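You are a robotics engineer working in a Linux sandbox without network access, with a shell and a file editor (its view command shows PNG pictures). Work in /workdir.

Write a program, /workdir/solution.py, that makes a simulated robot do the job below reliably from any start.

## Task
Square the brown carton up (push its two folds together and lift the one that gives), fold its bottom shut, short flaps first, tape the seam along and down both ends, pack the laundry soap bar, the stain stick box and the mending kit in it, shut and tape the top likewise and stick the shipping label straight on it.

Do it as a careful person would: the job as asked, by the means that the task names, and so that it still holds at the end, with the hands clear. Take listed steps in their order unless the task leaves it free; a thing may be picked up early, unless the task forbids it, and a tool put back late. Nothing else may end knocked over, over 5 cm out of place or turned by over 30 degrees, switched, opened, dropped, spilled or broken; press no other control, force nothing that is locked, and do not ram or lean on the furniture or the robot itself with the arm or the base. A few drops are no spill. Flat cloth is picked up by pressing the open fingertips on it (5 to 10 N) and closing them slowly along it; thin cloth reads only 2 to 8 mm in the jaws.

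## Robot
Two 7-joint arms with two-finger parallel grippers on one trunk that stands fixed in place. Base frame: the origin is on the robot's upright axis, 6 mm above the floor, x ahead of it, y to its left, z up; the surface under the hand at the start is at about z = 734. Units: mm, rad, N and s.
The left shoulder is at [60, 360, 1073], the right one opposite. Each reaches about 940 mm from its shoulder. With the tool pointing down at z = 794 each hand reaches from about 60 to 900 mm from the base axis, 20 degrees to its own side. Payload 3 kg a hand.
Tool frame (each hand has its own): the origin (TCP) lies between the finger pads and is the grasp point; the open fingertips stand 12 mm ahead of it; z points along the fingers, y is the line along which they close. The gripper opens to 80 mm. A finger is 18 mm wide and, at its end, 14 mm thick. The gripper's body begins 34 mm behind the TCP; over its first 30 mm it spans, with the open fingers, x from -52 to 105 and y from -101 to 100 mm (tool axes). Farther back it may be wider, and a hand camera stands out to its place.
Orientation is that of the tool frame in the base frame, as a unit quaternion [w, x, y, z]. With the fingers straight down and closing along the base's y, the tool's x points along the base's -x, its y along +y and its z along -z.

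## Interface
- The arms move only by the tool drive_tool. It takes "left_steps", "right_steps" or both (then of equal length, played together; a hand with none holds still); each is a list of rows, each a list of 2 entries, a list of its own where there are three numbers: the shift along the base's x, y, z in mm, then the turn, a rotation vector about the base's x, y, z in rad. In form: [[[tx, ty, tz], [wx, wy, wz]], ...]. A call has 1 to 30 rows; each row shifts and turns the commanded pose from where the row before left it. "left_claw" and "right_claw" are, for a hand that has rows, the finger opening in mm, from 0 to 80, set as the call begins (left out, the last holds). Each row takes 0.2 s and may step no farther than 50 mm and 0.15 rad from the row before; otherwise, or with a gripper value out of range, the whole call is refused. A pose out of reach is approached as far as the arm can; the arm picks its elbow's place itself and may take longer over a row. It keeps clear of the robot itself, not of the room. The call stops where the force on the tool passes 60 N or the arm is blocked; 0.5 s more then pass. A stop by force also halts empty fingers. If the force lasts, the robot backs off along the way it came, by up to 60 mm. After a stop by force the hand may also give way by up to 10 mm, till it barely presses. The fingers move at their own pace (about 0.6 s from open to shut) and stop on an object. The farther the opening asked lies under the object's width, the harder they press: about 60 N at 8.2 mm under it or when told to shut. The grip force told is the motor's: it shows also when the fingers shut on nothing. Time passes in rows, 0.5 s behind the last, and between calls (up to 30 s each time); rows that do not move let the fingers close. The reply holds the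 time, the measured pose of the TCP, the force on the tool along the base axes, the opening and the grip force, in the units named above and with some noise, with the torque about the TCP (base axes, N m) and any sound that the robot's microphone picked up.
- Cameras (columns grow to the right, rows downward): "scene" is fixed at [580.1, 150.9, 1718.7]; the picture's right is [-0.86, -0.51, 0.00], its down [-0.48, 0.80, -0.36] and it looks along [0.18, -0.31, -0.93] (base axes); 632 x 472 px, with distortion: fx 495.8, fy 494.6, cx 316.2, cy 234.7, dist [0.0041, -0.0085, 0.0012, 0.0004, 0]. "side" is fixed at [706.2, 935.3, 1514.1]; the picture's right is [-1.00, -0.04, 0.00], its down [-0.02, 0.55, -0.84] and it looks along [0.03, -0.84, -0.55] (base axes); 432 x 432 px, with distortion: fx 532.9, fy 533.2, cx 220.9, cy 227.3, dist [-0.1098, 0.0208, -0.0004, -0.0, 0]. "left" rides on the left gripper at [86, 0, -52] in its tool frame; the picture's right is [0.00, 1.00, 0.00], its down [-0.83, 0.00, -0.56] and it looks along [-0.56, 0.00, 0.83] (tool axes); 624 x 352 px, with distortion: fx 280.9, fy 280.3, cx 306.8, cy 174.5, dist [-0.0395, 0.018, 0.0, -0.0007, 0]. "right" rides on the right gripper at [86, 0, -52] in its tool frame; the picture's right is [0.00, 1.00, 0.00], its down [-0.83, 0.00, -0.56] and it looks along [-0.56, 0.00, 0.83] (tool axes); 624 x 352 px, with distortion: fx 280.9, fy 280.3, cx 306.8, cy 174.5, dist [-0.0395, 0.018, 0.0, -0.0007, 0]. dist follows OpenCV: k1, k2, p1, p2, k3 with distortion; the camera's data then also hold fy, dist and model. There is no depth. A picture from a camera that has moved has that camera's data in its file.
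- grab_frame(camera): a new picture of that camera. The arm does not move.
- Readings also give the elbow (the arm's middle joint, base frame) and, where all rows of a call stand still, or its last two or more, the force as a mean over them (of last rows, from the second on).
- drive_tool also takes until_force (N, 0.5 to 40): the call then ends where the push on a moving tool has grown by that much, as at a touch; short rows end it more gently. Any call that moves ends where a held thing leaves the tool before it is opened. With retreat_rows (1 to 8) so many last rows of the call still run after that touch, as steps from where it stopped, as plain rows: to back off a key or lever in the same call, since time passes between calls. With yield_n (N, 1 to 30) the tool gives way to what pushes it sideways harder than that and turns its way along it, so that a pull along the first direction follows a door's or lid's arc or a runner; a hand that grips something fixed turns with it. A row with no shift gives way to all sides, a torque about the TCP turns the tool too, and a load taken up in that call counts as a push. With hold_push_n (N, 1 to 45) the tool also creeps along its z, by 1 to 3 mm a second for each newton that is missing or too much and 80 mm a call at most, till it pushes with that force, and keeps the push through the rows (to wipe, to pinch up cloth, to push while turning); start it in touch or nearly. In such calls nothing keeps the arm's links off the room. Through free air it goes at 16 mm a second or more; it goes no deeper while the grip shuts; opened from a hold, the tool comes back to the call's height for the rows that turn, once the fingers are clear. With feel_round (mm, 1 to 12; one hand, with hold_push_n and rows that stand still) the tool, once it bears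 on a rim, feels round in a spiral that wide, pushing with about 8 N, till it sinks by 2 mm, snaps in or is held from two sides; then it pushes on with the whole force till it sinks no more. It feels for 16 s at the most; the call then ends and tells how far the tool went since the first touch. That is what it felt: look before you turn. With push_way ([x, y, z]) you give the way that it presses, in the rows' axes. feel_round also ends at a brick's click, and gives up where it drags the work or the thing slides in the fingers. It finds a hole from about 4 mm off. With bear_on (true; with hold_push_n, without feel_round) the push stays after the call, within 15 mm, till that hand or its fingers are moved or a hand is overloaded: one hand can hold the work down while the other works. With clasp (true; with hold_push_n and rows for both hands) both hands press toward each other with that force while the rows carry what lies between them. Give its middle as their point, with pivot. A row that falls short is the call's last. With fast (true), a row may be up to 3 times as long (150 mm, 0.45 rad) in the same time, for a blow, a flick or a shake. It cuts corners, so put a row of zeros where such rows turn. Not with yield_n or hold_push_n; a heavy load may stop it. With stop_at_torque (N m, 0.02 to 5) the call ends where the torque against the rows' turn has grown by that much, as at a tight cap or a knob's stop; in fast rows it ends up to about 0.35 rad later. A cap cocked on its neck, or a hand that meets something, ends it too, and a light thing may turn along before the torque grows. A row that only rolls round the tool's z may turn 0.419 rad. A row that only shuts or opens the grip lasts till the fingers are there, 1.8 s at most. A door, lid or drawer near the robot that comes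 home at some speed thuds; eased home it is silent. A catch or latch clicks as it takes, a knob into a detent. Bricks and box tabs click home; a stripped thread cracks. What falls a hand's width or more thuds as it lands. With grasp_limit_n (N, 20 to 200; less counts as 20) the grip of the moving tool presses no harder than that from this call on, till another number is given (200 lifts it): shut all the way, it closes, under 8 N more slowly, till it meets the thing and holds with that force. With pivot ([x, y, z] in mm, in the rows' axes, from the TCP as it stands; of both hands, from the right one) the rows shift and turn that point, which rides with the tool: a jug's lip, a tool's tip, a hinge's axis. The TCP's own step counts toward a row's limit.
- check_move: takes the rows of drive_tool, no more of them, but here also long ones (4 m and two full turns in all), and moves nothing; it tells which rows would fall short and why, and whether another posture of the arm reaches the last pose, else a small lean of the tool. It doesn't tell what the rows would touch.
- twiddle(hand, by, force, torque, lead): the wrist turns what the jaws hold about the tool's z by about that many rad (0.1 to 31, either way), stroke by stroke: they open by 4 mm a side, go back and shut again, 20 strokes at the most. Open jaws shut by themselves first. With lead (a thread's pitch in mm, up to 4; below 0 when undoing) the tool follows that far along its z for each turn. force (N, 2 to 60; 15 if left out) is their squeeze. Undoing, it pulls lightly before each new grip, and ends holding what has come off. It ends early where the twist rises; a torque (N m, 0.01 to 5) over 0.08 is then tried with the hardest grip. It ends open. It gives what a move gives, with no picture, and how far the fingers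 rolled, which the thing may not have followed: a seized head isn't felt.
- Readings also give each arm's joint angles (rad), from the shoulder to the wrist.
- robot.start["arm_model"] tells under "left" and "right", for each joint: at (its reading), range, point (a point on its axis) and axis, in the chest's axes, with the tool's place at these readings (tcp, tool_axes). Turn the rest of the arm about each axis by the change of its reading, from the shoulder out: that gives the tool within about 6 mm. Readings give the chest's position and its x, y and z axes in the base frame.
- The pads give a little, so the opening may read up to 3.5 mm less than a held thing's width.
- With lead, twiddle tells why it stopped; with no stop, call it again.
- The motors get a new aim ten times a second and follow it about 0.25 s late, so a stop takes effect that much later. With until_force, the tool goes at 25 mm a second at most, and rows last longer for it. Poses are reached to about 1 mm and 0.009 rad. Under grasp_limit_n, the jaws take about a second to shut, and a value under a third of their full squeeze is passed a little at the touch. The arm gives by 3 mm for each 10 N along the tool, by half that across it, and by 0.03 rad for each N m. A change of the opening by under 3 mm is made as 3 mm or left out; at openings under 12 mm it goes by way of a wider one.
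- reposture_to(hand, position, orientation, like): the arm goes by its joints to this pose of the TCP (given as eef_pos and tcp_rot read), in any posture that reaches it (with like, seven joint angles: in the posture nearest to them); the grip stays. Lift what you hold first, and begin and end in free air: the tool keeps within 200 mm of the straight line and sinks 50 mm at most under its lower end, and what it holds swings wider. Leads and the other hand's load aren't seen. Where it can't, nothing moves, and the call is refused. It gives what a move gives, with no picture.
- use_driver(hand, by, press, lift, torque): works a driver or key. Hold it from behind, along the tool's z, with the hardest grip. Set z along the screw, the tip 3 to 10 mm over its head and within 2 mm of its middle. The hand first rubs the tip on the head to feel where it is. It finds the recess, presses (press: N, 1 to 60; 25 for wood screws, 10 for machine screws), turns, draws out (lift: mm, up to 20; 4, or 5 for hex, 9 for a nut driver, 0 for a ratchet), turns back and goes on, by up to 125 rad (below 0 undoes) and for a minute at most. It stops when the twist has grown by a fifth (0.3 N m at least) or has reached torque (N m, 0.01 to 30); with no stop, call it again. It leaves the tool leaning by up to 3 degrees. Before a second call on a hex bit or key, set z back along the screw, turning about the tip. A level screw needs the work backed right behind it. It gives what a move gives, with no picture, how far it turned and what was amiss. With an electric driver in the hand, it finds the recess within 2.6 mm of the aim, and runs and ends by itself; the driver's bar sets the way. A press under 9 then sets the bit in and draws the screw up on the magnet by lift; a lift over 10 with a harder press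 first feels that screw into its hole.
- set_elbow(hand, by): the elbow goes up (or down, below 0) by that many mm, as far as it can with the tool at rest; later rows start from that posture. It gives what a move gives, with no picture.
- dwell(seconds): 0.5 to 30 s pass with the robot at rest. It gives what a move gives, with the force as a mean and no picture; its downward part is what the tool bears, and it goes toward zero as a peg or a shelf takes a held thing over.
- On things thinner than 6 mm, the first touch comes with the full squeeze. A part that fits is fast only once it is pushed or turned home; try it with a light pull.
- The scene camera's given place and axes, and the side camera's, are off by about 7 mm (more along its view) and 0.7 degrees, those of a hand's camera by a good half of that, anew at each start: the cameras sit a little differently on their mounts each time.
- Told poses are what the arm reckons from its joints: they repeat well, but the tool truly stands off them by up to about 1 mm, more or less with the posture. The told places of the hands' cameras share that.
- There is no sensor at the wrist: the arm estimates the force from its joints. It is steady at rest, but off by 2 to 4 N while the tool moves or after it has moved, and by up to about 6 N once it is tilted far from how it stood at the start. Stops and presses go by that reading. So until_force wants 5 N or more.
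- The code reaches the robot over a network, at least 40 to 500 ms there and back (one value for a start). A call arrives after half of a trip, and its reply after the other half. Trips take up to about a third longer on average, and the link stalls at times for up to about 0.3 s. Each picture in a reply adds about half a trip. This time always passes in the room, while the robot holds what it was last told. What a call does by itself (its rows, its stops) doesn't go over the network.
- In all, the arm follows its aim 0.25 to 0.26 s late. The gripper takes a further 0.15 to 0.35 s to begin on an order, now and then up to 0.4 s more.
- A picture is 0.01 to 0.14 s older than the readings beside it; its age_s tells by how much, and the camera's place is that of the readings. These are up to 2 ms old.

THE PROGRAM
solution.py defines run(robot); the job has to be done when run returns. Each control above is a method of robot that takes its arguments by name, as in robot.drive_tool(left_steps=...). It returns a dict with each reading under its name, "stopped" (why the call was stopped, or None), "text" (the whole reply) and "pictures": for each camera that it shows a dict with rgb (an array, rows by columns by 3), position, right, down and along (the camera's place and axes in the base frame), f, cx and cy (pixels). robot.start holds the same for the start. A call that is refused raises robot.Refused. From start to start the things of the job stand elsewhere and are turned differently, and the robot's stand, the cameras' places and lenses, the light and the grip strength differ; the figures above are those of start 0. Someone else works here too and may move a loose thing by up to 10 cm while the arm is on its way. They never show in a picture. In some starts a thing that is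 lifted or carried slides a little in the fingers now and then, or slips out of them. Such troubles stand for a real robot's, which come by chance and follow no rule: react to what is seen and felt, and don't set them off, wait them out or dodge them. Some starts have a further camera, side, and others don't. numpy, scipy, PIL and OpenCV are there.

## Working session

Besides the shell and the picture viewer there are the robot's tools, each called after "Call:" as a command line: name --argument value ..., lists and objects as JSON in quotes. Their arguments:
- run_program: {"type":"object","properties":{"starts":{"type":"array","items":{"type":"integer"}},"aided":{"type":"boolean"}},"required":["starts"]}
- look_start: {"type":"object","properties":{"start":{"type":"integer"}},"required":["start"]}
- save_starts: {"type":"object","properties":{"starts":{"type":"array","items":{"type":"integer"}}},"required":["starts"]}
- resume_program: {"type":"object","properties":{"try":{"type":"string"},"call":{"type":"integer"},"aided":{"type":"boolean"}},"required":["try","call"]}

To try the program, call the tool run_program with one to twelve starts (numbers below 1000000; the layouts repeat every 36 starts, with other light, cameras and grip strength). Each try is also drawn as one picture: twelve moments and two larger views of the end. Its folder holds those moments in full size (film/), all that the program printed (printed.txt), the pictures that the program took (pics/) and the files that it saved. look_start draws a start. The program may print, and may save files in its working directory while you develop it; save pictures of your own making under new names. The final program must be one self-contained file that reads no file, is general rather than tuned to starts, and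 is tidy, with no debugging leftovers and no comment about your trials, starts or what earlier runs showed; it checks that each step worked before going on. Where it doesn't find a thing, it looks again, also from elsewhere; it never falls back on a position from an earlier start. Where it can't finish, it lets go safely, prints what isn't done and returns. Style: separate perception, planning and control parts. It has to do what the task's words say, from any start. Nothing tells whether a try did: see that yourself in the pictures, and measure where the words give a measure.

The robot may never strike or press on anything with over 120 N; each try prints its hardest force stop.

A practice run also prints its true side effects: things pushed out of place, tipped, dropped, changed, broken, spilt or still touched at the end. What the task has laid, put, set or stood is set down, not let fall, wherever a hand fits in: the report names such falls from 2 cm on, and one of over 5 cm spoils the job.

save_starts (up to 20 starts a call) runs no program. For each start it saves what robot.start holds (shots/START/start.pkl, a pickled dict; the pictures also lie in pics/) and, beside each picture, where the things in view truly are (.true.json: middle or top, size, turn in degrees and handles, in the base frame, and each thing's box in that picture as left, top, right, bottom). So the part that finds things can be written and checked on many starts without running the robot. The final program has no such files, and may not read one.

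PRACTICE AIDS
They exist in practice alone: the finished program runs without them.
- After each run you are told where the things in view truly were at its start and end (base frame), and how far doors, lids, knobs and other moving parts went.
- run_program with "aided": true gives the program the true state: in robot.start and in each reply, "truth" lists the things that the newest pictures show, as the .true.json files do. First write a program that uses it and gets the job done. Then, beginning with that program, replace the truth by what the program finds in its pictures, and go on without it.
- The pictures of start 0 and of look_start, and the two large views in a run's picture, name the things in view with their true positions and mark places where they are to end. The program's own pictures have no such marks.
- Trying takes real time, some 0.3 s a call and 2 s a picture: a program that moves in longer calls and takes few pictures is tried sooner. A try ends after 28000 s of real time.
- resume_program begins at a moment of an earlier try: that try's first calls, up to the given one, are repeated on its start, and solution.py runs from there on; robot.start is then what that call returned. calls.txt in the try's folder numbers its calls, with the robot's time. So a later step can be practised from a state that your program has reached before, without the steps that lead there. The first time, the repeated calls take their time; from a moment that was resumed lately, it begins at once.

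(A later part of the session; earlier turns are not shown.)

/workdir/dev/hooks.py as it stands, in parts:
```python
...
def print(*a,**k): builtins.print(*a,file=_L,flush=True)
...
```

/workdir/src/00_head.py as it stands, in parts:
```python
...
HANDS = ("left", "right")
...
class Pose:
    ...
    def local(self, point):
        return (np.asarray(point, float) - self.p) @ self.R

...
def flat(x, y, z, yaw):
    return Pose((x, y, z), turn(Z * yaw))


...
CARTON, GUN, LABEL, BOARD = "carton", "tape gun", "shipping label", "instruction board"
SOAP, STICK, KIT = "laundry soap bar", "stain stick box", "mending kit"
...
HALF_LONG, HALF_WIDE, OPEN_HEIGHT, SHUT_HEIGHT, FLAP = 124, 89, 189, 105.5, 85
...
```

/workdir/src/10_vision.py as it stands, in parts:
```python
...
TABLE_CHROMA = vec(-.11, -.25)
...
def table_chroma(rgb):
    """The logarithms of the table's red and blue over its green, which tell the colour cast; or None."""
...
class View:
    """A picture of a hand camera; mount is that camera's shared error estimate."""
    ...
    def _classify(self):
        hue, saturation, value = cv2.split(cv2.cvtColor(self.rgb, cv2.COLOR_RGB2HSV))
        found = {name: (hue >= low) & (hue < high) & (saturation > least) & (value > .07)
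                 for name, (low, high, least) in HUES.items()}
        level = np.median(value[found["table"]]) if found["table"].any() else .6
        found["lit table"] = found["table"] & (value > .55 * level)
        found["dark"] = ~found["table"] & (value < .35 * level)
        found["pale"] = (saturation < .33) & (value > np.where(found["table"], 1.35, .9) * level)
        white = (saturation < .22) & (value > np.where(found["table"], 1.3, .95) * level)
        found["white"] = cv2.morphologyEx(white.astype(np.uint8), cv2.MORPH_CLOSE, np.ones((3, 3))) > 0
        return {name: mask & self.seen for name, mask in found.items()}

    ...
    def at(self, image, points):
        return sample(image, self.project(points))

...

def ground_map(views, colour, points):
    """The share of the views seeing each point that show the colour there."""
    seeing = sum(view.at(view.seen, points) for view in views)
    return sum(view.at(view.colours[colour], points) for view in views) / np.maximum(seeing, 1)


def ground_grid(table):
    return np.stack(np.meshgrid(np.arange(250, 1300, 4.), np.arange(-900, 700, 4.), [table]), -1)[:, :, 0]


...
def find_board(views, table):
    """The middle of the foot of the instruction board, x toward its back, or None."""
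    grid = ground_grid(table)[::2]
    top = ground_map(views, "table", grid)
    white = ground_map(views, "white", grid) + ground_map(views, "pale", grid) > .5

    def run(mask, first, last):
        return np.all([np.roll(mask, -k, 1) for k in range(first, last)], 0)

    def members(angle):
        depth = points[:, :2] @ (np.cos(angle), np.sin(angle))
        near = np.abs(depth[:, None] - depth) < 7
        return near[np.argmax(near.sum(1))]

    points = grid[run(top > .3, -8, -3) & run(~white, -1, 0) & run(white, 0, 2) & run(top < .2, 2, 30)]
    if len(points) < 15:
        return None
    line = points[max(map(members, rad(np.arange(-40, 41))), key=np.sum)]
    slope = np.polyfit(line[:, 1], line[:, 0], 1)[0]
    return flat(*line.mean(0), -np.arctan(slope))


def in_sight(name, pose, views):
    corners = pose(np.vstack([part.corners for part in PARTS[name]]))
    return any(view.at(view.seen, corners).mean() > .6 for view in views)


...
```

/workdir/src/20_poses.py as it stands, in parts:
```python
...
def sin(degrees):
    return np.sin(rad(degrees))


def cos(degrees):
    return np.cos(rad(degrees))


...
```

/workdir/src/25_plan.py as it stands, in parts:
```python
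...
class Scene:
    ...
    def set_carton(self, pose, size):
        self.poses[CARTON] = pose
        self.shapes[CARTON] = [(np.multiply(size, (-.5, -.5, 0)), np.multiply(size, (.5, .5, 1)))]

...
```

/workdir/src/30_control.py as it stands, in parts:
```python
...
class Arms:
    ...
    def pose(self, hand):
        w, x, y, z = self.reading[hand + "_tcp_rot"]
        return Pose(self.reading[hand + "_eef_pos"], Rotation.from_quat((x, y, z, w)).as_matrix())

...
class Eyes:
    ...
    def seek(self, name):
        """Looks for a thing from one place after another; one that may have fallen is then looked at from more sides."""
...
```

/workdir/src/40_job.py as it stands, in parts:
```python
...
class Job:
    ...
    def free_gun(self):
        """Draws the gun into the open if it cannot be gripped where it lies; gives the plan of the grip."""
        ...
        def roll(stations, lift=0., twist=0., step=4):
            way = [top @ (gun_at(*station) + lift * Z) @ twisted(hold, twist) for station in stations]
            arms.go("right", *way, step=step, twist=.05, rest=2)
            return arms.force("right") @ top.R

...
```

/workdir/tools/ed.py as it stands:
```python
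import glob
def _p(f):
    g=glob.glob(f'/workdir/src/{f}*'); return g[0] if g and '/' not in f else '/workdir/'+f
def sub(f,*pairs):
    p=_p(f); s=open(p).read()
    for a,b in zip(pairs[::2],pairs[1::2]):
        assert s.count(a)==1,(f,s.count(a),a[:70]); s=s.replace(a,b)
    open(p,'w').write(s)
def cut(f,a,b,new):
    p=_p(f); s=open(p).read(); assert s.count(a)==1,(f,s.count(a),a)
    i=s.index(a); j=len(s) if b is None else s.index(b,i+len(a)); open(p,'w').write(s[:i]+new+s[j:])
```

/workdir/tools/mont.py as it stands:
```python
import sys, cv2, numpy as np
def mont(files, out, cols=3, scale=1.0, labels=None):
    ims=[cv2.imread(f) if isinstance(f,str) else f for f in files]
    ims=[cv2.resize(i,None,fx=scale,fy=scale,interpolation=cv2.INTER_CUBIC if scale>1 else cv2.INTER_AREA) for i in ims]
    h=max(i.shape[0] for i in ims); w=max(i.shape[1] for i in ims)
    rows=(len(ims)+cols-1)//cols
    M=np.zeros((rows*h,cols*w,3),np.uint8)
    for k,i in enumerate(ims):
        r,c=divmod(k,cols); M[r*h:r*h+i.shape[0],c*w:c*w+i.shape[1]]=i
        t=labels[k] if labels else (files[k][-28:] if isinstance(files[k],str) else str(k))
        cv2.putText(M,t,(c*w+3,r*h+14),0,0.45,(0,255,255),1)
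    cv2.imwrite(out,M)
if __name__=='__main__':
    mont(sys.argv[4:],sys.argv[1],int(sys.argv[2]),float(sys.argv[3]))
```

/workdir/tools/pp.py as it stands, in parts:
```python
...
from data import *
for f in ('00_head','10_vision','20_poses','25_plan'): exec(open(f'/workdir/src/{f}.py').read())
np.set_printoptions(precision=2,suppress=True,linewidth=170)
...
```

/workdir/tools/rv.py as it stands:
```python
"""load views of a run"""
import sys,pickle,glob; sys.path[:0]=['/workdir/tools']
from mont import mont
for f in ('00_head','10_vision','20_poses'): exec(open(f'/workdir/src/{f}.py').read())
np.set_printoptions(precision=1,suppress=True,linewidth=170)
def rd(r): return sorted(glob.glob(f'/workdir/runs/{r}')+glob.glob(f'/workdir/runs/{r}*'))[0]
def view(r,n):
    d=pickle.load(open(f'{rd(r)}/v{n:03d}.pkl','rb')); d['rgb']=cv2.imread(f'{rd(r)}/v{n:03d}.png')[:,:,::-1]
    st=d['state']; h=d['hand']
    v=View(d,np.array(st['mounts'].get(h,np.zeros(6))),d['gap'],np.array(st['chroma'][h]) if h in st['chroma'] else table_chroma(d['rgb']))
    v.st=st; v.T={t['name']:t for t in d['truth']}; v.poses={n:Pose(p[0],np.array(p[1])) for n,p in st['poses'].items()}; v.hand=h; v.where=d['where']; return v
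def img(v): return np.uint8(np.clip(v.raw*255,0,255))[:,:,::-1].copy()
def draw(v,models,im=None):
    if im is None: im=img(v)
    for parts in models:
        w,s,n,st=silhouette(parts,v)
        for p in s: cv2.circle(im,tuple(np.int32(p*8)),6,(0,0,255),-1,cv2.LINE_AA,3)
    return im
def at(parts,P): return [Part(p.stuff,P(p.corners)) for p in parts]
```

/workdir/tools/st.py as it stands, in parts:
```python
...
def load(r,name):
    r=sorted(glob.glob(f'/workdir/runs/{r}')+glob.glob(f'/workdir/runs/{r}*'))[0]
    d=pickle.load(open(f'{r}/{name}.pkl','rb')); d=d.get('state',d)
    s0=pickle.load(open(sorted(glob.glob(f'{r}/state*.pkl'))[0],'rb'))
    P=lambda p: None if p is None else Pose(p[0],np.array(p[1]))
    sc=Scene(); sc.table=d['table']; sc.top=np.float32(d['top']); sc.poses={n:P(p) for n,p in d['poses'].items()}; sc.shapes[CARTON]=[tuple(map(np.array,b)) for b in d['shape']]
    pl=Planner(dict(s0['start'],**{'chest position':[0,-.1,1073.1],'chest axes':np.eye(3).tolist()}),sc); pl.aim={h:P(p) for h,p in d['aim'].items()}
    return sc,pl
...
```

```bash
cd /workdir && G=1 N=400 W=330 ./lg | sed -E 's/carto:[^ ]* //; s/ (soap|stick|label|kit|feede):[^ ]*//g; s/ [bflr][bwt]=[-0-9]*//g' | grep -v "travel\|_cross\|press " | cut -c1-130 | sed -n '8,100p'
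```

```text
[122] 363s run_tape |r 744,-672,866 F-1,-0,-5 g22.0/39.3
[125] 375s roll |r 865,-191,1080 F-3,-2,-6 g22.0/39.0
[126] 377s roll |r 850,-190,1080 F-1,-2,-6 g22.0/39.8
[127] 378s roll |r 851,-190,1080 F0,-2,-6 g22.0/39.1
[128] 380s roll |r 852,-190,1080 F1,-3,-5 g22.0/39.4
[129] 381s roll |r 852,-190,1080 F3,-3,-5 g22.0/39.1 heard: rip
[130] 384s roll |r 853,-191,1114 F3,-3,-7 g22.3/38.7 heard: rip, rip
[131] 390s roll |r 798,-185,1150 F-3,-2,-5 g22.0/39.1
[132] 392s roll |r 798,-186,1136 F-3,-3,11 g22.0/39.5 heard: rip
[133] 395s roll |r 769,-183,1136 F-0,-3,9 g22.0/39.0 heard: rip
[134] 399s run_tape |l 670,-98,976 F-2,-1,0
[135] 402s run_tape |l 671,-99,950 F-5,2,16 g79.7
[136] 409s roll |r 510,-163,1126 F-1,-3,5 g22.0/38.6 heard: rip, rip, rip, rip
[137] 410s roll |r 502,-162,1124 F-1,-4,3 g22.0/39.0
[138] 414s roll |r 443,-156,1108 F-2,-2,-6 g22.0/39.6
[139] 421s roll |r 388,-152,1032 F-4,-3,-5 g22.0/38.5
[140] 422s roll |r 393,-152,1028 F-10,-2,-4 g22.0/38.5 heard: rip
[141] 426s roll |r 396,-152,993 F-10,-1,-4 g22.3/38.5 heard: rip, rip
[142] 431s roll |r 459,-156,1053 F-8,-3,-5 g22.6/38.9 heard: snap
[143] 434s roll |r 438,-155,1067 F-2,-2,-6 g22.0/39.0
[144] 439s roll |r 573,-376,1097 F-4,-2,-6 g22.0/38.5
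[147] 448s set_down |r 743,-673,790 F-1,-0,-4 g22.0/39.3
[148] 449s set_down |r 744,-674,777 F0,-1,-1 g22.0/38.9
[149] 451s jaws |r 743,-673,777 F-1,-1,1 g56.1
[150] 453s set_down |r 743,-673,866 F-1,-1,-0 g56.1
[151] 455s tape  |l 670,-99,1032 F0,1,-0
[154] snap<look PIC left
[155] snap<look PIC right
     fit_standing -> (684.9,-175.6,-4.5 2.08 []) 
[159] snap<look PIC right
[162] snap<look PIC right
     tape_cover -> (1.00 1.00 1.00) 
```

```bash
cd /workdir && cat > dev/x9.py <<'EOF'

_tape=Job.tape
def tape(self,height):
    self.arms.aim={h:self.arms.pose(h) for h in HANDS}
    self.gun_home=self.gun_home or self.scene.poses[GUN]
    self.scene.poses[GUN]=flat(*self.arms.pose("right").p[:2], self.scene.table, 0)
    self.scene.set_carton(self.carton, (2 * HALF_LONG, 2 * HALF_WIDE, height + 60))
    self.eyes.seek(GUN); self.free_gun(); _tape(self,height)
Job.tape=tape
EOF
cat dev/trace.txt; ./build from=098_start53:5 last=5 extra=dev/x9.py
```

```text
find track calibrate fit_tube fit_standing making_room standing_up flipping taping_place packing_place good_grip labelling _touch_table
short_flap_angle


tape_cover smoothing

held_label laid_label steadying_beside
find_fallen gun_flipping dragging_gun
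resume 098_start53 call 112
```

Call:
resume_program --try "098_start53" --call 126 --aided true

```text
start 53: the program ran to its end; ended at 535 s after 61 calls; force stops 0; side effects: none; picture: runs/100_start53/film.png
truly, at the start (base frame, mm): brown carton middle [715.0, -206.0, 750.0], turned -91.0 degrees; laundry soap bar middle [643.0, -35.0, 765.0], turned -176.0 degrees; brown carton inside top [671.0, -205.0, 837.0], turned -91.0 degrees; stain stick box middle [560.0, 68.0, 766.0], turned -13.0 degrees; mending kit middle [737.0, 10.0, 762.0], turned -88.0 degrees; shipping label middle [851.0, 14.0, 823.0], turned -72.0 degrees; brown carton back bottom flap middle [618.0, -374.0, 760.0], turned to 0.0 degrees (shut 90.0, open 0.0); brown carton front bottom flap middle [622.0, -204.0, 750.0], turned to 0.0 degrees (shut 90.0, open 0.0); brown carton left bottom flap middle [626.0, -169.0, 757.0], turned to 0.0 degrees (shut 90.0, open 0.0); brown carton right bottom flap middle [621.0, -409.0, 753.0], turned to -0.0 degrees (shut 90.0, open 0.0); brown carton back wall middle [711.0, -376.0, 760.0], turned to 178.0 degrees (shut 90.0, open 0.0); brown carton left wall middle [716.0, -171.0, 757.0], turned to 2.0 degrees (shut 90.0, open 0.0); brown carton right wall middle [711.0, -411.0, 753.0], turned to 2.0 degrees (shut 90.0, open 0.0); label feeder middle [876.0, 22.0, 786.0], turned -72.0 degrees; brown carton back top flap middle [805.0, -378.0, 760.0], turned to 0.0 degrees (shut 90.0, open 0.0); brown carton front top flap middle [809.0, -208.0, 750.0], turned to 0.0 degrees (shut 90.0, open 0.0)
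truly, at the end (base frame, mm): brown carton middle [673.0, -265.0, 885.0], turned -4.0 degrees; laundry soap bar middle [643.0, -35.0, 765.0], turned -176.0 degrees; brown carton inside top [680.0, -178.0, 929.0], turned -4.0 degrees; stain stick box middle [560.0, 68.0, 766.0], turned -13.0 degrees; mending kit middle [737.0, 10.0, 762.0], turned -88.0 degrees; shipping label middle [851.0, 14.0, 823.0], turned -72.0 degrees; brown carton right bottom flap middle [762.0, -183.0, 930.0], turned to 92.1 degrees (shut 90.0, open 0.0); brown carton right wall middle [805.0, -188.0, 885.0], turned to 87.8 degrees (shut 90.0, open 0.0); brown carton back bottom flap middle [690.0, -135.0, 935.0], turned to 90.2 degrees (shut 90.0, open 0.0); brown carton front bottom flap middle [677.0, -222.0, 935.0], turned to 90.2 degrees (shut 90.0, open 0.0); brown carton back wall middle [693.0, -92.0, 885.0], turned to 92.2 degrees (shut 90.0, open 0.0); brown carton left bottom flap middle [605.0, -174.0, 931.0], turned to 91.0 degrees (shut 90.0, open 0.0); brown carton right top flap middle [805.0, -188.0, 795.0], turned to 0.0 degrees (shut 90.0, open 0.0); brown carton back top flap middle [693.0, -93.0, 791.0], turned to 0.6 degrees (shut 90.0, open 0.0); brown carton front top flap middle [674.0, -264.0, 791.0], turned to 1.5 degrees (shut 90.0, open 0.0); brown carton left wall middle [562.0, -169.0, 885.0], turned to 87.8 degrees (shut 90.0, open 0.0)
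truly, parts that move: brown carton back bottom flap turns from 90 (shut) to 0 (open) degrees: 0 at the start, 0 to 90.3 on the way, 90.2 at the end; brown carton front bottom flap turns from 90 (shut) to 0 (open) degrees: 0 at the start, 0 to 90.3 on the way, 90.2 at the end; brown carton left bottom flap turns from 90 (shut) to 0 (open) degrees: 0 at the start, 0 to 91.1 on the way, 91 at the end; brown carton right bottom flap turns from 90 (shut) to 0 (open) degrees: -0 at the start, -0 to 92.1 on the way, 92.1 at the end; brown carton back wall turns from 90 (shut) to 0 (open) degrees: 178 at the start, 92.2 to 178 on the way, 92.2 at the end; brown carton left wall turns from 90 (shut) to 0 (open) degrees: 2 at the start, 2 to 87.8 on the way, 87.8 at the end; brown carton right wall turns from 90 (shut) to 0 (open) degrees: 2 at the start, 2 to 87.8 on the way, 87.8 at the end; brown carton back top flap turns from 90 (shut) to 0 (open) degrees: 0 at the start, 0 to 2.3 on the way, 0.6 at the end
ALL DONE sim 534s real 212s
```

Call:
resume_program --try "093_start53" --call 126 --aided true

```text
start 53: the program ran to its end; ended at 411 s after 19 calls; force stops 0; side effects: none; picture: runs/101_start53/film.png
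truly, at the start (base frame, mm): brown carton middle [715.0, -206.0, 750.0], turned -91.0 degrees; laundry soap bar middle [643.0, -35.0, 765.0], turned -176.0 degrees; brown carton inside top [671.0, -205.0, 837.0], turned -91.0 degrees; stain stick box middle [560.0, 68.0, 766.0], turned -13.0 degrees; mending kit middle [737.0, 10.0, 762.0], turned -88.0 degrees; shipping label middle [851.0, 14.0, 823.0], turned -72.0 degrees; brown carton back bottom flap middle [618.0, -374.0, 760.0], turned to 0.0 degrees (shut 90.0, open 0.0); brown carton front bottom flap middle [622.0, -204.0, 750.0], turned to 0.0 degrees (shut 90.0, open 0.0); brown carton left bottom flap middle [626.0, -169.0, 757.0], turned to 0.0 degrees (shut 90.0, open 0.0); brown carton right bottom flap middle [621.0, -409.0, 753.0], turned to -0.0 degrees (shut 90.0, open 0.0); brown carton back wall middle [711.0, -376.0, 760.0], turned to 178.0 degrees (shut 90.0, open 0.0); brown carton left wall middle [716.0, -171.0, 757.0], turned to 2.0 degrees (shut 90.0, open 0.0); brown carton right wall middle [711.0, -411.0, 753.0], turned to 2.0 degrees (shut 90.0, open 0.0); label feeder middle [876.0, 22.0, 786.0], turned -72.0 degrees; brown carton back top flap middle [805.0, -378.0, 760.0], turned to 0.0 degrees (shut 90.0, open 0.0); brown carton front top flap middle [809.0, -208.0, 750.0], turned to 0.0 degrees (shut 90.0, open 0.0)
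truly, at the end (base frame, mm): brown carton middle [659.0, -260.0, 885.0], turned -4.0 degrees; laundry soap bar middle [643.0, -35.0, 765.0], turned -176.0 degrees; stain stick box middle [560.0, 68.0, 766.0], turned -13.0 degrees; mending kit middle [737.0, 10.0, 762.0], turned -88.0 degrees; shipping label middle [851.0, 14.0, 823.0], turned -72.0 degrees; brown carton back bottom flap middle [675.0, -122.0, 961.0], turned to 53.3 degrees (shut 90.0, open 0.0); brown carton right bottom flap middle [747.0, -177.0, 930.0], turned to 92.0 degrees (shut 90.0, open 0.0); brown carton front bottom flap middle [661.0, -225.0, 961.0], turned to 53.2 degrees (shut 90.0, open 0.0); brown carton right wall middle [789.0, -182.0, 885.0], turned to 87.7 degrees (shut 90.0, open 0.0); brown carton left bottom flap middle [589.0, -169.0, 931.0], turned to 91.0 degrees (shut 90.0, open 0.0); brown carton back wall middle [677.0, -87.0, 885.0], turned to 92.3 degrees (shut 90.0, open 0.0); brown carton left wall middle [546.0, -165.0, 885.0], turned to 87.7 degrees (shut 90.0, open 0.0); brown carton right top flap middle [789.0, -182.0, 795.0], turned to 1.1 degrees (shut 90.0, open 0.0); brown carton back top flap middle [677.0, -88.0, 791.0], turned to 1.5 degrees (shut 90.0, open 0.0); brown carton front top flap middle [659.0, -259.0, 791.0], turned to 0.6 degrees (shut 90.0, open 0.0); blue tape gun middle [1009.0, -128.0, 832.0], turned 162.0 degrees
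truly, parts that move: brown carton back bottom flap turns from 90 (shut) to 0 (open) degrees: 0 at the start, 0 to 90.3 on the way, 53.3 at the end; brown carton front bottom flap turns from 90 (shut) to 0 (open) degrees: 0 at the start, 0 to 90.3 on the way, 53.2 at the end; brown carton left bottom flap turns from 90 (shut) to 0 (open) degrees: 0 at the start, 0 to 91.1 on the way, 91 at the end; brown carton right bottom flap turns from 90 (shut) to 0 (open) degrees: -0 at the start, -0 to 92.1 on the way, 92 at the end; brown carton back wall turns from 90 (shut) to 0 (open) degrees: 178 at the start, 92.3 to 178 on the way, 92.3 at the end; brown carton left wall turns from 90 (shut) to 0 (open) degrees: 2 at the start, 2 to 87.7 on the way, 87.7 at the end; brown carton right wall turns from 90 (shut) to 0 (open) degrees: 2 at the start, 2 to 87.7 on the way, 87.7 at the end; brown carton back top flap turns from 90 (shut) to 0 (open) degrees: 0 at the start, 0 to 2.3 on the way, 1.5 at the end
FAILED step 5 call 131: Missing the tape gun was not found sim 410s real 28s
```

```bash
cd /workdir && G=1 N=400 W=330 ./lg 101 | sed -E 's/ (soap|stick|label|kit|feede):[^ ]*//g; s/ [bflr][bwt]=[-0-9]*//g' | cut -c1-150 | head -14;  G=1 N=400 W=330 ./lg 093_start53 "STEP 5" | grep -o "^\[[0-9]*\].*tape:[^ ]*" | sed -E 's/ .* tape/ tape/' | tail -7; r=runs/101_start53; ./py tools/mont.py /tmp/m.png 2 1 $(ls $r/v*.png | head -3) $(ls $r/film/*.png | tail -1)
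```

```text
=== STEP 5 tape the bottom call 112 real 0s cpu 1s
[113] 382s _cross |l 379,460,1079 F-2,-0,-1 |r 774,-192,1044 F0,-0,0 heard: thud
[114] 384s travel |l 380,460,1079 F-3,-0,-0 |r 773,-191,1043 F-1,-1,1
[115] snap<look PIC right carto:659,-260,885/-4/t90 tape:1009,-128,832/162/t53
     find_fallen tape gun -> None 
[116] 387s _cross |r 760,-67,1062 F0,-2,-1
[117] 389s _reposture<_cross repost |r 760,-67,1061 F0,-2,-0
[118] 390s travel |r 761,-67,1062 F-0,0,-0
[119] snap<look PIC right carto:659,-260,885/-4/t90 tape:1009,-128,832/162/t53
     find_fallen tape gun -> None 
[120] 395s _cross |r 796,-274,1089 F-0,0,0
[121] 396s travel |r 796,-274,1089 F0,0,0
[122] snap<look PIC right carto:659,-260,885/-4/t90 tape:1009,-128,832/162/t53
     find_fallen tape gun -> None 
[119] tape:772,-637,777/27
[130] tape:921,-252,797/-135/t90
[133] tape:921,-252,797/-135/t90
[136] tape:921,-252,797/-135/t90
[148] tape:921,-252,797/-135/t90
```

View /tmp/m.png

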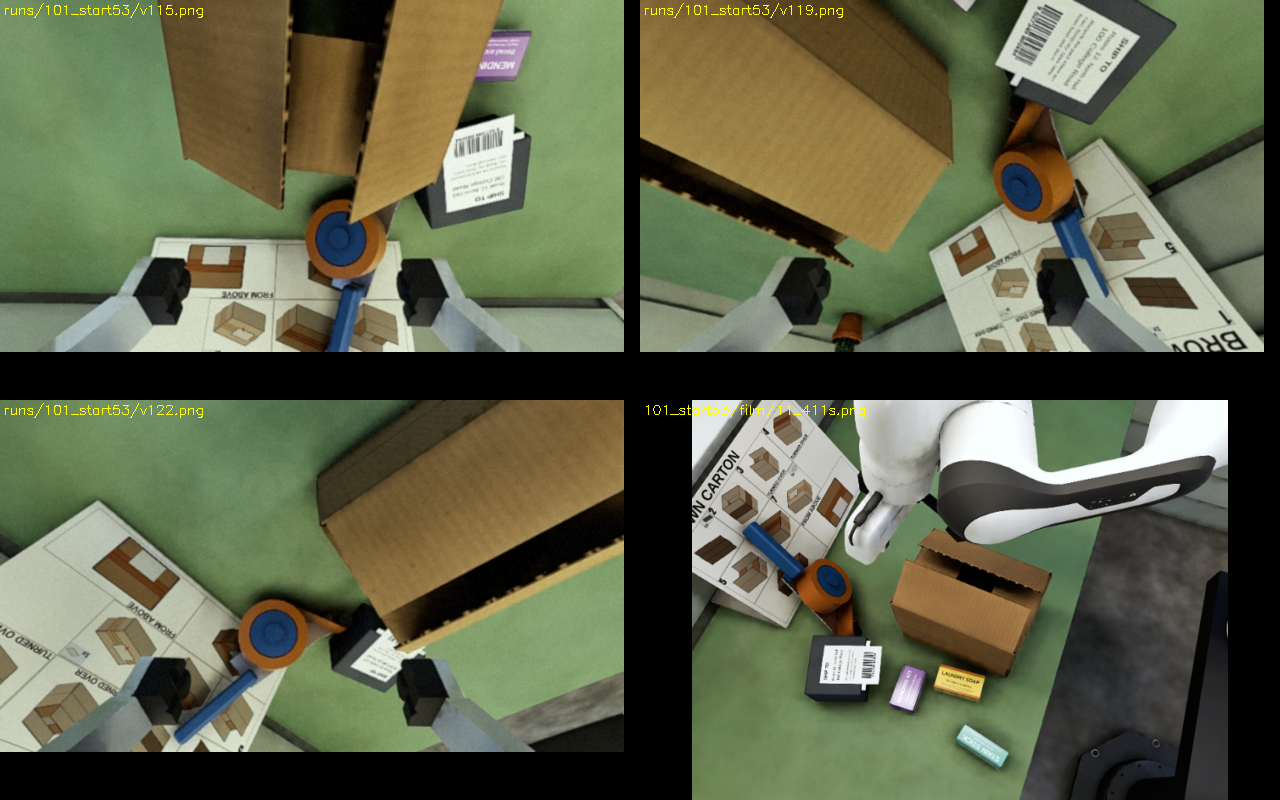

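```bash
cd /workdir && grep -E "find_fallen|thud|gun_flip|dragging" runs/100_start53/log.txt | cut -c1-150; cat tools/sv.py; ./py tools/sv.py 093 087 2>&1 | cut -c1-170
```

```text
     find_fallen tape gun -> 844.4,-478.3,-68.2 
     find_fallen tape gun -> 844.8,-478.2,-68.2 2s
"""sv.py [globs] -> survey perception redone offline vs truth"""
from rv import *
for f in ('25_plan','30_control'): exec(open(f'/workdir/src/{f}.py').read())
import sys,multiprocessing as mp
cv2.setNumThreads(1)
def one(r):
    ns=[int(f[-7:-4]) for f in sorted(glob.glob(f'/workdir/runs/{r}/v*.png'))][:6]
    e=Eyes.__new__(Eyes); e.scene=sc=Scene(); e.mounts={h:np.zeros(6) for h in HANDS}; ch={h:[] for h in HANDS}; V=[]; T={}
    for n in ns:
        d=pickle.load(open(f'{rd(r)}/v{n:03d}.pkl','rb')); d['rgb']=cv2.imread(f'{rd(r)}/v{n:03d}.png')[:,:,::-1]; h=d['hand']
        c=table_chroma(d['rgb']); ch[h]+=[] if c is None else [c]; T.update({t['name']:t for t in d['truth']})
        V.append(View(d,e.mounts[h],d['gap'],np.mean(ch[h] or [TABLE_CHROMA],0)))
    sc.table=T[SOAP]['centre'][2]-17
    c=[p for p in (find_flat_carton([v],740) for v in V[:2]) if p]
    if not c: return r+' no carton in first views'
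    sc.poses[CARTON]=c[-1]; e._take_stock(V,1)
    def err(n,t,off=0,per=np.pi):
        P=sc.poses.get(n); t=T.get(t)
        if P is None: return n[:4]+' NONE'
        if t is None: return f'{n[:4]} ({P.p[0]:.0f},{P.p[1]:.0f},{np.degrees(P.yaw):.0f})'
        return f"{n[:4]} {P.p[0]-t['centre'][0]:.0f},{P.p[1]-t['centre'][1]:.0f},{np.degrees(wrap(P.yaw-rad(t['yaw']+off),per)):.0f}"
    return ' '.join([r,err(CARTON,'brown carton',90),*[err(n,n) for n in GOODS],err(GUN,'blue tape gun'),err(LABEL,LABEL,90),err(BOARD,''),f"edge {700+sc.overhang(Pose((700,-100,0)),(0,0)):.0f}"])
R={}
for g in sys.argv[1:]:
    for r in sorted(glob.glob(f'/workdir/runs/{g}*')):
        fs=sorted(glob.glob(r+'/v*.png'))
        if len(fs)>5 and int(fs[0][-7:-4])<6: R[r.split('start')[1]]=r.split('/')[-1]
with mp.Pool(4) as p: print(*p.map(one,list(R.values())),sep='\n')
087_start26 cart -0,-3,0 stai 1,-2,-0 laun 2,-1,-1 mend 1,-2,-1 tape -3,-1,-0 ship 4,-2,-0 inst (1001,-126,-12) edge 476
093_start37 cart 1,-1,-0 stai 3,-0,-1 laun 2,-0,0 mend 2,-1,-1 tape -3,-1,-0 ship 1,-2,-0 inst (887,-20,-5) edge 395
093_start39 cart -1,0,0 stai -1,-1,-0 laun -1,-1,-0 mend -1,-1,0 tape (896,-541,39) ship 7,2,-1 inst (1064,-152,8) edge 567
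093_start43 cart -2,0,-0 stai -2,-1,0 laun -2,-0,0 mend -2,1,1 tape -5,1,-0 ship -2,1,0 inst NONE edge 345
093_start51 cart 0,-1,-0 stai -0,-1,0 laun 1,0,-0 mend -0,-0,-1 tape -2,-1,-0 ship 10,-3,-0 inst (980,-308,-16) edge 519
093_start52 cart -2,3,1 stai -2,-1,-0 laun -2,0,-0 mend -2,-1,-0 tape -2,2,-1 ship -2,-0,-0 inst (1043,-156,6) edge 552
093_start53 cart 1,-0,-0 stai -1,1,1 laun -1,0,0 mend -1,2,-0 tape -1,0,0 ship -1,0,1 inst (980,-260,-1) edge 452
093_start54 cart 0,-1,0 stai 1,1,0 laun 2,1,0 mend 1,1,-0 tape -5,-1,-0 ship 2,1,0 inst (966,-240,0) edge 482
093_start55 cart -0,-3,-1 stai 3,-5,-0 laun 2,-3,-0 mend 1,-4,0 tape -5,2,-1 ship 1,-6,-1 inst (967,-216,-7) edge 487
093_start57 cart -2,1,1 stai -2,1,-1 laun -3,1,1 mend -2,2,0 tape -2,1,-0 ship -6,0,1 inst (848,-320,-19) edge 363
093_start59 cart -0,1,0 stai -2,1,-0 laun -1,1,1 mend -1,2,0 tape (870,-401,-10) ship 9,1,-0 inst (1047,24,1) edge 573
093_start61 cart 1,-0,0 stai 1,-0,0 laun 1,-0,-0 mend 2,-1,0 tape -2,-2,-0 ship 1,-2,-1 inst (929,-32,6) edge 443
087_start22 cart -0,0,1 stai -1,-1,-0 laun 0,-1,0 mend -1,-1,0 tape (746,-549,-3) ship -2,-1,1 inst (894,-100,11) edge 394
087_start24 cart 0,1,-0 stai 0,-0,-0 laun 1,-0,-0 mend -0,0,0 tape -3,1,-0 ship 0,-0,0 inst (931,-276,-16) edge 444
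087_start27 cart 1,1,-0 stai -1,-0,-1 laun 1,0,-0 mend 0,1,0 tape -0,0,0 ship 1,1,-0 inst (1021,-209,-6) edge 498
087_start28 cart -0,1,0 stai -0,0,-0 laun 0,-0,0 mend -1,-0,0 tape -0,0,1 ship -0,-0,0 inst (964,-168,1) edge 416
087_start29 cart -0,-0,-0 stai -1,-1,-1 laun 0,1,-0 mend -0,1,-0 tape -1,-1,-0 ship 0,1,-1 inst (961,-272,-8) edge 454
087_start30 cart -2,2,1 stai -2,-1,0 laun -3,0,-1 mend -2,0,0 tape -4,2,-0 ship 8,2,-1 inst (1009,-266,-4) edge 539
087_start31 cart -1,-1,0 stai -2,-1,1 laun -1,-0,0 mend -2,-0,0 tape -3,-1,-1 ship -2,1,0 inst (833,-342,-24) edge 392
087_start32 cart 0,-1,0 stai -1,-2,-0 laun 1,-1,-0 mend -1,-0,0 tape -1,-0,-0 ship -1,-0,1 inst (995,-180,-6) edge 484
087_start33 cart -1,1,1 stai -2,-0,1 laun -0,0,0 mend -3,2,1 tape -3,1,-0 ship -3,2,1 inst (912,-236,-15) edge 458
087_start34 cart 0,-1,-1 stai 2,0,0 laun 1,1,-0 mend 1,0,-1 tape (823,-480,7) ship 1,-0,-0 inst (953,-124,17) edge 461
087_start35 cart -0,0,0 stai -0,-0,-0 laun 0,-0,-0 mend -1,-1,-0 tape -2,-1,-0 ship 0,-1,0 inst (957,-176,6) edge 461
```

```bash
cd /workdir && cat > /tmp/t.py <<'EOF'
from rv import *
import sys
out=[]
for r in sys.argv[1:]:
    ns=[int(f[-7:-4]) for f in sorted(glob.glob(f'{rd(r)}/v*.png'))][:6]
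    ch={h:[] for h in HANDS}; V=[]
    for n in ns:
        d=pickle.load(open(f'{rd(r)}/v{n:03d}.pkl','rb')); d['rgb']=cv2.imread(f'{rd(r)}/v{n:03d}.png')[:,:,::-1]; h=d['hand']
        c=table_chroma(d['rgb']); ch[h]+=[] if c is None else [c]
        V.append(View(d,np.zeros(6),d['gap'],np.mean(ch[h] or [TABLE_CHROMA],0)))
        T=[t for t in d['truth'] if t['name']==SOAP]
        if T: table=T[0]['centre'][2]-17
    g=ground_grid(table)
    m=np.dstack([ground_map(V,'white',g)+ground_map(V,'pale',g),ground_map(V,'table',g),ground_map(V,'lit table',g)])
    ims=[cv2.resize(np.uint8(np.clip(v.rgb,0,1)*255)[:,:,::-1],(354,200)) for v in V]
    out.append(np.hstack([np.uint8(np.clip(m,0,1)*255),np.vstack([np.hstack(ims[0::2]),np.hstack(ims[1::2])])]))
    print(r,{h:np.round(ch[h],2).tolist() for h in HANDS})
cv2.imwrite('/tmp/m.png',np.vstack(out))
EOF
./py /tmp/t.py 093_start43 093_start57
```

```text
093_start43 {'left': [[0.05, -0.17], [0.05, -0.18], [0.04, -0.19]], 'right': [[-0.11, -0.2], [-0.11, -0.2], [-0.1, -0.2]]}
093_start57 {'left': [[-0.08, -0.18], [-0.08, -0.19], [-0.09, -0.19]], 'right': [[-0.16, -0.16], [-0.16, -0.16], [-0.14, -0.17]]}
```

View /tmp/m.png

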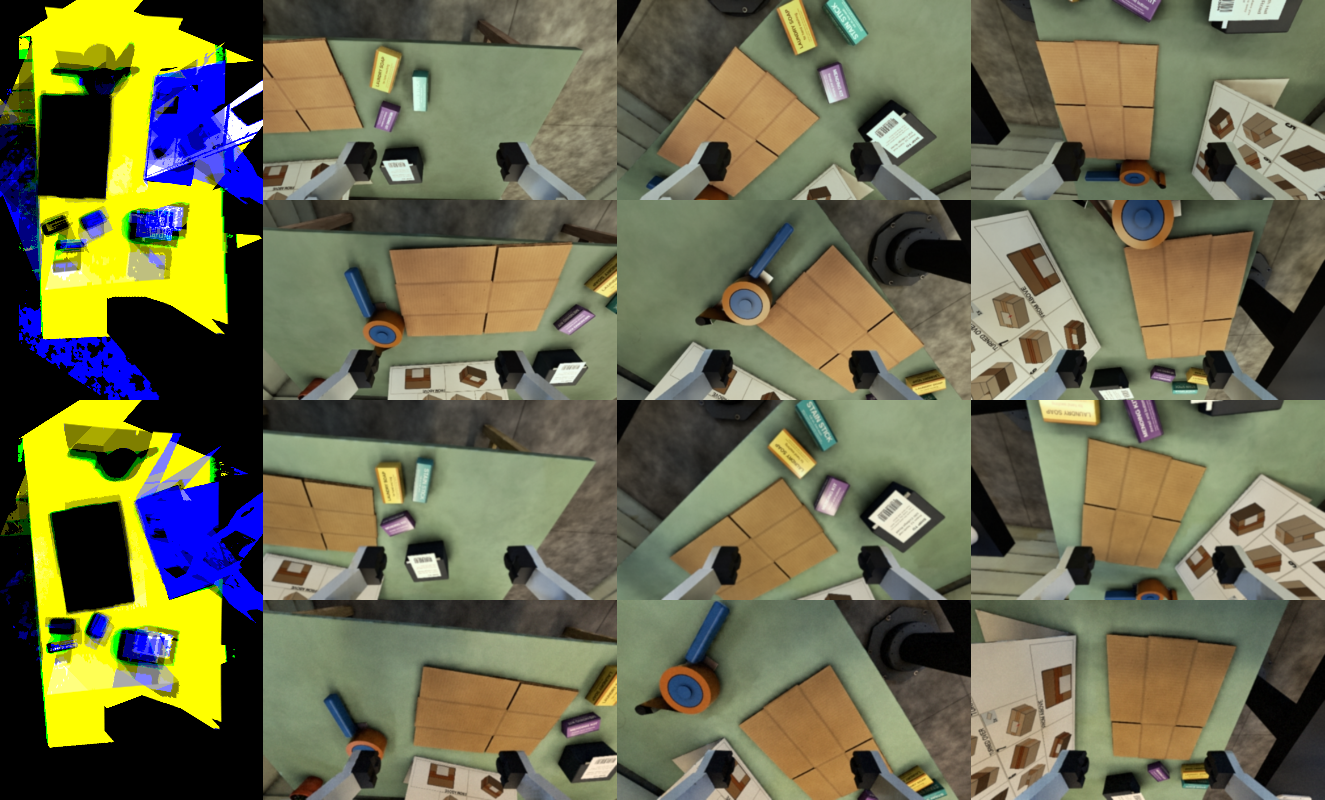

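```bash
cd /workdir && ./py tools/sv.py 06 07 08 09 2>&1 | sed -E 's/ cart.* inst/ /' | sort > /tmp/a.txt; cat > /tmp/e.py <<'EOF'
from ed import *
sub('10_vision','found["table"] & (value > .55 * level)','found["table"] & (value > .55 * level) & (saturation > .14)',
'run(top < .2, 2, 30)]','run(top < .45, 2, 30)]','''    top = ground_map(views, "table", grid)
    white''','''    top = ground_map(views, "lit table", grid)
    white''')
EOF
./py /tmp/e.py; grep -n "lit table" src/*.py | cut -c1-140; ./py tools/sv.py 06 07 08 09 2>&1 | sed -E 's/ cart.* inst/ /' | sort > /tmp/b.txt; paste /tmp/a.txt /tmp/b.txt | awk '{print $1,$2,$4,$6,$8}' | column -c 200
```

```text
src/10_vision.py:78:        found["lit table"] = found["table"] & (value > .55 * level) & (saturation > .14)
src/10_vision.py:389:    top = cv2.morphologyEx(np.uint8(ground_map(views, "lit table", grid) > .3), cv2.MORPH_OPEN, np.ones((9, 9)))
src/10_vision.py:398:    top = ground_map(views, "lit table", grid)bash: column: command not found
```

```bash
cd /workdir && paste /tmp/a.txt /tmp/b.txt | awk '{split($2,a,/[(,)]/); split($6,b,/[(,)]/); d=a[3]-b[3]; e=$4-$8; if (d*d>400 || e*e>25 || $2=="NONE" || $6=="NONE" || (a[4]-b[4])^2>4) print $1,$2,$4,$6,$8}'; wc -l /tmp/b.txt
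```

```text
087_start30 (1009,-266,-4) 539 (1014,-196,-4) 548
093_start26 (1001,-121,-12) 474 (1009,-80,-12) 474
093_start43 NONE 345 (849,-396,7) 346
093_start57 (848,-320,-19) 363 (847,-324,-18) 392
46 /tmp/b.txt
```

```bash
cd /workdir && cat > /tmp/e.py <<'EOF'
from ed import *
cut('10_vision','def ground_map(','def ground_grid(','''def ground_map(views, colour, points):
    """The share of the views seeing each point from near by that show the colour there."""
    def count(image_of):
        return sum(view.at(image_of(view), points) * (np.linalg.norm(points - view.told.p, axis=-1) < 750) for view in views)

    return count(lambda view: view.colours[colour]) / np.maximum(count(lambda view: view.seen), 1)


''')
EOF
./py /tmp/e.py; sed -i 's/f"edge {700+sc.overhang(Pose((700,-100,0)),(0,0)):.0f}"/f"edge {600+sc.overhang(Pose((600,-100,0)),(0,0)):.0f} {sorted(np.int32(cv2.minAreaRect(sc.top)[1]).tolist())} {sc.top[:,1].min():.0f}".replace(", ","x")/' tools/sv.py; ./py tools/sv.py 06 07 08 09 2>&1 | sed -E 's/ cart.* inst/ /' | sort > /tmp/c.txt; paste /tmp/b.txt /tmp/c.txt | awk '{printf "%s %s %s %s %s %s %s\n", substr($1,10),$2,$6,$4,$8,$9,$10}' | paste - -
```

```text
5 (969,-176,4) (969,-176,3) 483 483 [648x1458] -913	6 (1009,-180,-4) (1009,-176,-4) 528 528 [615x1502] -934
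11 (896,-108,4) (896,-108,4) 412 412 [723x1495] -887	4 (924,-216,-6) (924,-216,-6) 448 448 [671x1384] -902
8 (920,-80,-3) (920,-80,-3) 410 410 [723x1487] -920	9 (1025,-300,2) (1025,-296,2) 517 524 [631x1329] -938
0 (1014,-264,-15) (1015,-260,-15) 535 535 [601x1436] -930	10 (985,-216,2) (984,-216,2) 464 495 [607x1424] -906
12 (972,-212,-7) (974,-192,-7) 456 456 [662x1393] -905	13 (950,-292,-5) (950,-292,-5) 480 480 [677x1389] -945
7 (851,-396,7) (851,-396,7) 398 401 [741x1352] -921	1 (887,-20,-5) (887,-20,-5) 397 396 [747x1499] -884
14 (960,-240,6) (960,-240,6) 442 442 [672x1360] -900	15 (979,-308,-16) (982,-300,-16) 517 516 [659x1345] -959
16 (1046,-156,5) (1047,-176,5) 549 549 [526x1461] -912	17 (979,-264,0) (979,-244,-0) 457 454 [663x1363] -900
18 (963,-236,1) (963,-236,1) 482 482 [631x1407] -900	19 (968,-212,-6) (968,-212,-6) 494 493 [668x1480] -955
20 (876,-209,-6) (876,-205,-6) 399 399 [745x1412] -943	21 (849,-324,-19) (849,-324,-19) 392 392 [747x1367] -941
23 (1049,19,2) (1048,-4,2) 573 573 [530x1499] -846	25 (930,-36,6) (930,-40,6) 447 447 [698x1493] -842
3 (1066,-156,9) (1067,-168,9) 572 572 [496x1412] -910	22 (895,-104,11) (895,-108,11) 394 393 [742x1456] -922
24 (931,-276,-16) (933,-268,-16) 444 444 [665x1376] -913	27 (1020,-216,-6) (1019,-220,-6) 498 505 [631x1404] -923
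28 (964,-168,1) (964,-168,1) 416 432 [706x1469] -925	29 (961,-272,-8) (961,-268,-8) 454 454 [677x1409] -923
30 (1014,-196,-4) (1014,-192,-4) 548 547 [603x1455] -948	31 (833,-342,-24) (832,-342,-24) 393 392 [749x1306] -954
32 (995,-180,-6) (996,-176,-6) 484 483 [651x1496] -910	33 (912,-236,-15) (912,-236,-15) 458 458 [683x1400] -929
34 (953,-124,17) (955,-132,17) 461 461 [675x1473] -920	35 (957,-180,6) (957,-180,6) 461 461 [676x1448] -921
26 (1009,-80,-12) (1008,-84,-12) 474 501 [619x1502] -901	37 (887,-20,-5) (887,-20,-5) 395 395 [746x1497] -886
39 (1065,-156,8) (1067,-176,9) 567 567 [505x1411] -910	43 (849,-396,7) (848,-388,6) 346 353 [797x1351] -940
51 (980,-308,-16) (982,-300,-16) 519 518 [657x1347] -962	52 (1043,-156,6) (1043,-156,6) 552 552 [516x1461] -913
53 (980,-260,-1) (980,-248,-1) 452 453 [667x1364] -903	54 (966,-240,0) (966,-240,0) 482 482 [635x1408] -904
55 (967,-216,-7) (966,-216,-7) 487 487 [670x1476] -946	57 (847,-324,-18) (848,-320,-19) 392 391 [741x1368] -939
59 (1047,20,1) (1046,-24,3) 573 572 [531x1496] -844	61 (929,-32,6) (930,-40,6) 443 442 [699x1499] -843
```

```bash
cd /workdir && ./py /tmp/t.py 093_start43 >/dev/null; ./py -c "
import cv2; m=cv2.imread('/tmp/m.png'); cv2.imwrite('/tmp/m.png',m[:,:263])"
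```

```text
(no output)
```

View /tmp/m.png

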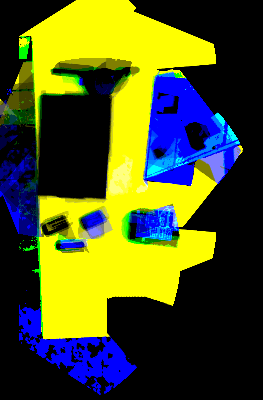

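```bash
cd /workdir && cat > /tmp/e.py <<'EOF'
from ed import *
cut('10_vision','def ground_map(','def in_sight(','''def ground_map(views, colour, points):
    """The share of the views seeing each point that show the colour there."""
    seeing = sum(view.at(view.seen, points) for view in views)
    return sum(view.at(view.colours[colour], points) for view in views) / np.maximum(seeing, 1)


def ground_grid(table):
    return np.stack(np.meshgrid(np.arange(250, 1300, 4.), np.arange(-900, 700, 4.), [table]), -1)[:, :, 0]


def front_edge(points):
    """The middle of the line, lying about across the robot's view, that most points are on; x leads away from the robot."""
    def members(angle):
        depth = points[:, :2] @ (cos(angle), sin(angle))
        near = np.abs(depth[:, None] - depth) < 7
        return near[np.argmax(near.sum(1))]

    line = points[max(map(members, range(-40, 41)), key=np.sum)]
    return flat(*line.mean(0), -np.arctan(np.polyfit(line[:, 1], line[:, 0], 1)[0]))


def find_table_top(views, table):
    """The corners of the table's top as far as it is seen, or None."""
    grid = ground_grid(table)
    top = cv2.morphologyEx(np.uint8(ground_map(views, "lit table", grid) > .3), cv2.MORPH_OPEN, np.ones((9, 9)))
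    _, pieces, stats, _ = cv2.connectedComponentsWithStats(top)
    top = (stats[:, cv2.CC_STAT_AREA] > 2500)[pieces] & (top > 0)
    if not top.any():
        return None
    points, edge = grid[top], front_edge(grid[top & (top.cumsum(1) == 1)])
    return cv2.boxPoints(cv2.minAreaRect(np.float32(points[edge.local(points)[:, 0] > -8, :2])))


def find_board(views, table):
    """The middle of the foot of the instruction board, x toward its back, or None."""
    grid = ground_grid(table)[::2]
    top = ground_map(views, "lit table", grid)
    white = ground_map(views, "white", grid) + ground_map(views, "pale", grid) > .5

    def run(mask, first, last):
        return np.all([np.roll(mask, -k, 1) for k in range(first, last)], 0)

    points = grid[run(top > .3, -8, -3) & run(~white, -1, 0) & run(white, 0, 2) & run(top < .45, 2, 30)]
    return front_edge(points) if len(points) >= 15 else None


''')
EOF
./py /tmp/e.py; ./py tools/sv.py 06 07 08 09 2>&1 | sed -E 's/ cart.* inst/ /' | sort > /tmp/d.txt; paste /tmp/c.txt /tmp/d.txt | awk '{e=$4-$10; if (e*e>16|| $8=="NONE") print}'
```

```text
093_start43  (848,-388,6) edge 353 [797x1351] -940	093_start43  (849,-396,7) edge 398 [757x1349] -928
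```

```bash
cd /workdir && ./build && python3 -m pyflakes solution.py 2>&1 | head
```

```text
python3.13: No module named pyflakes
```

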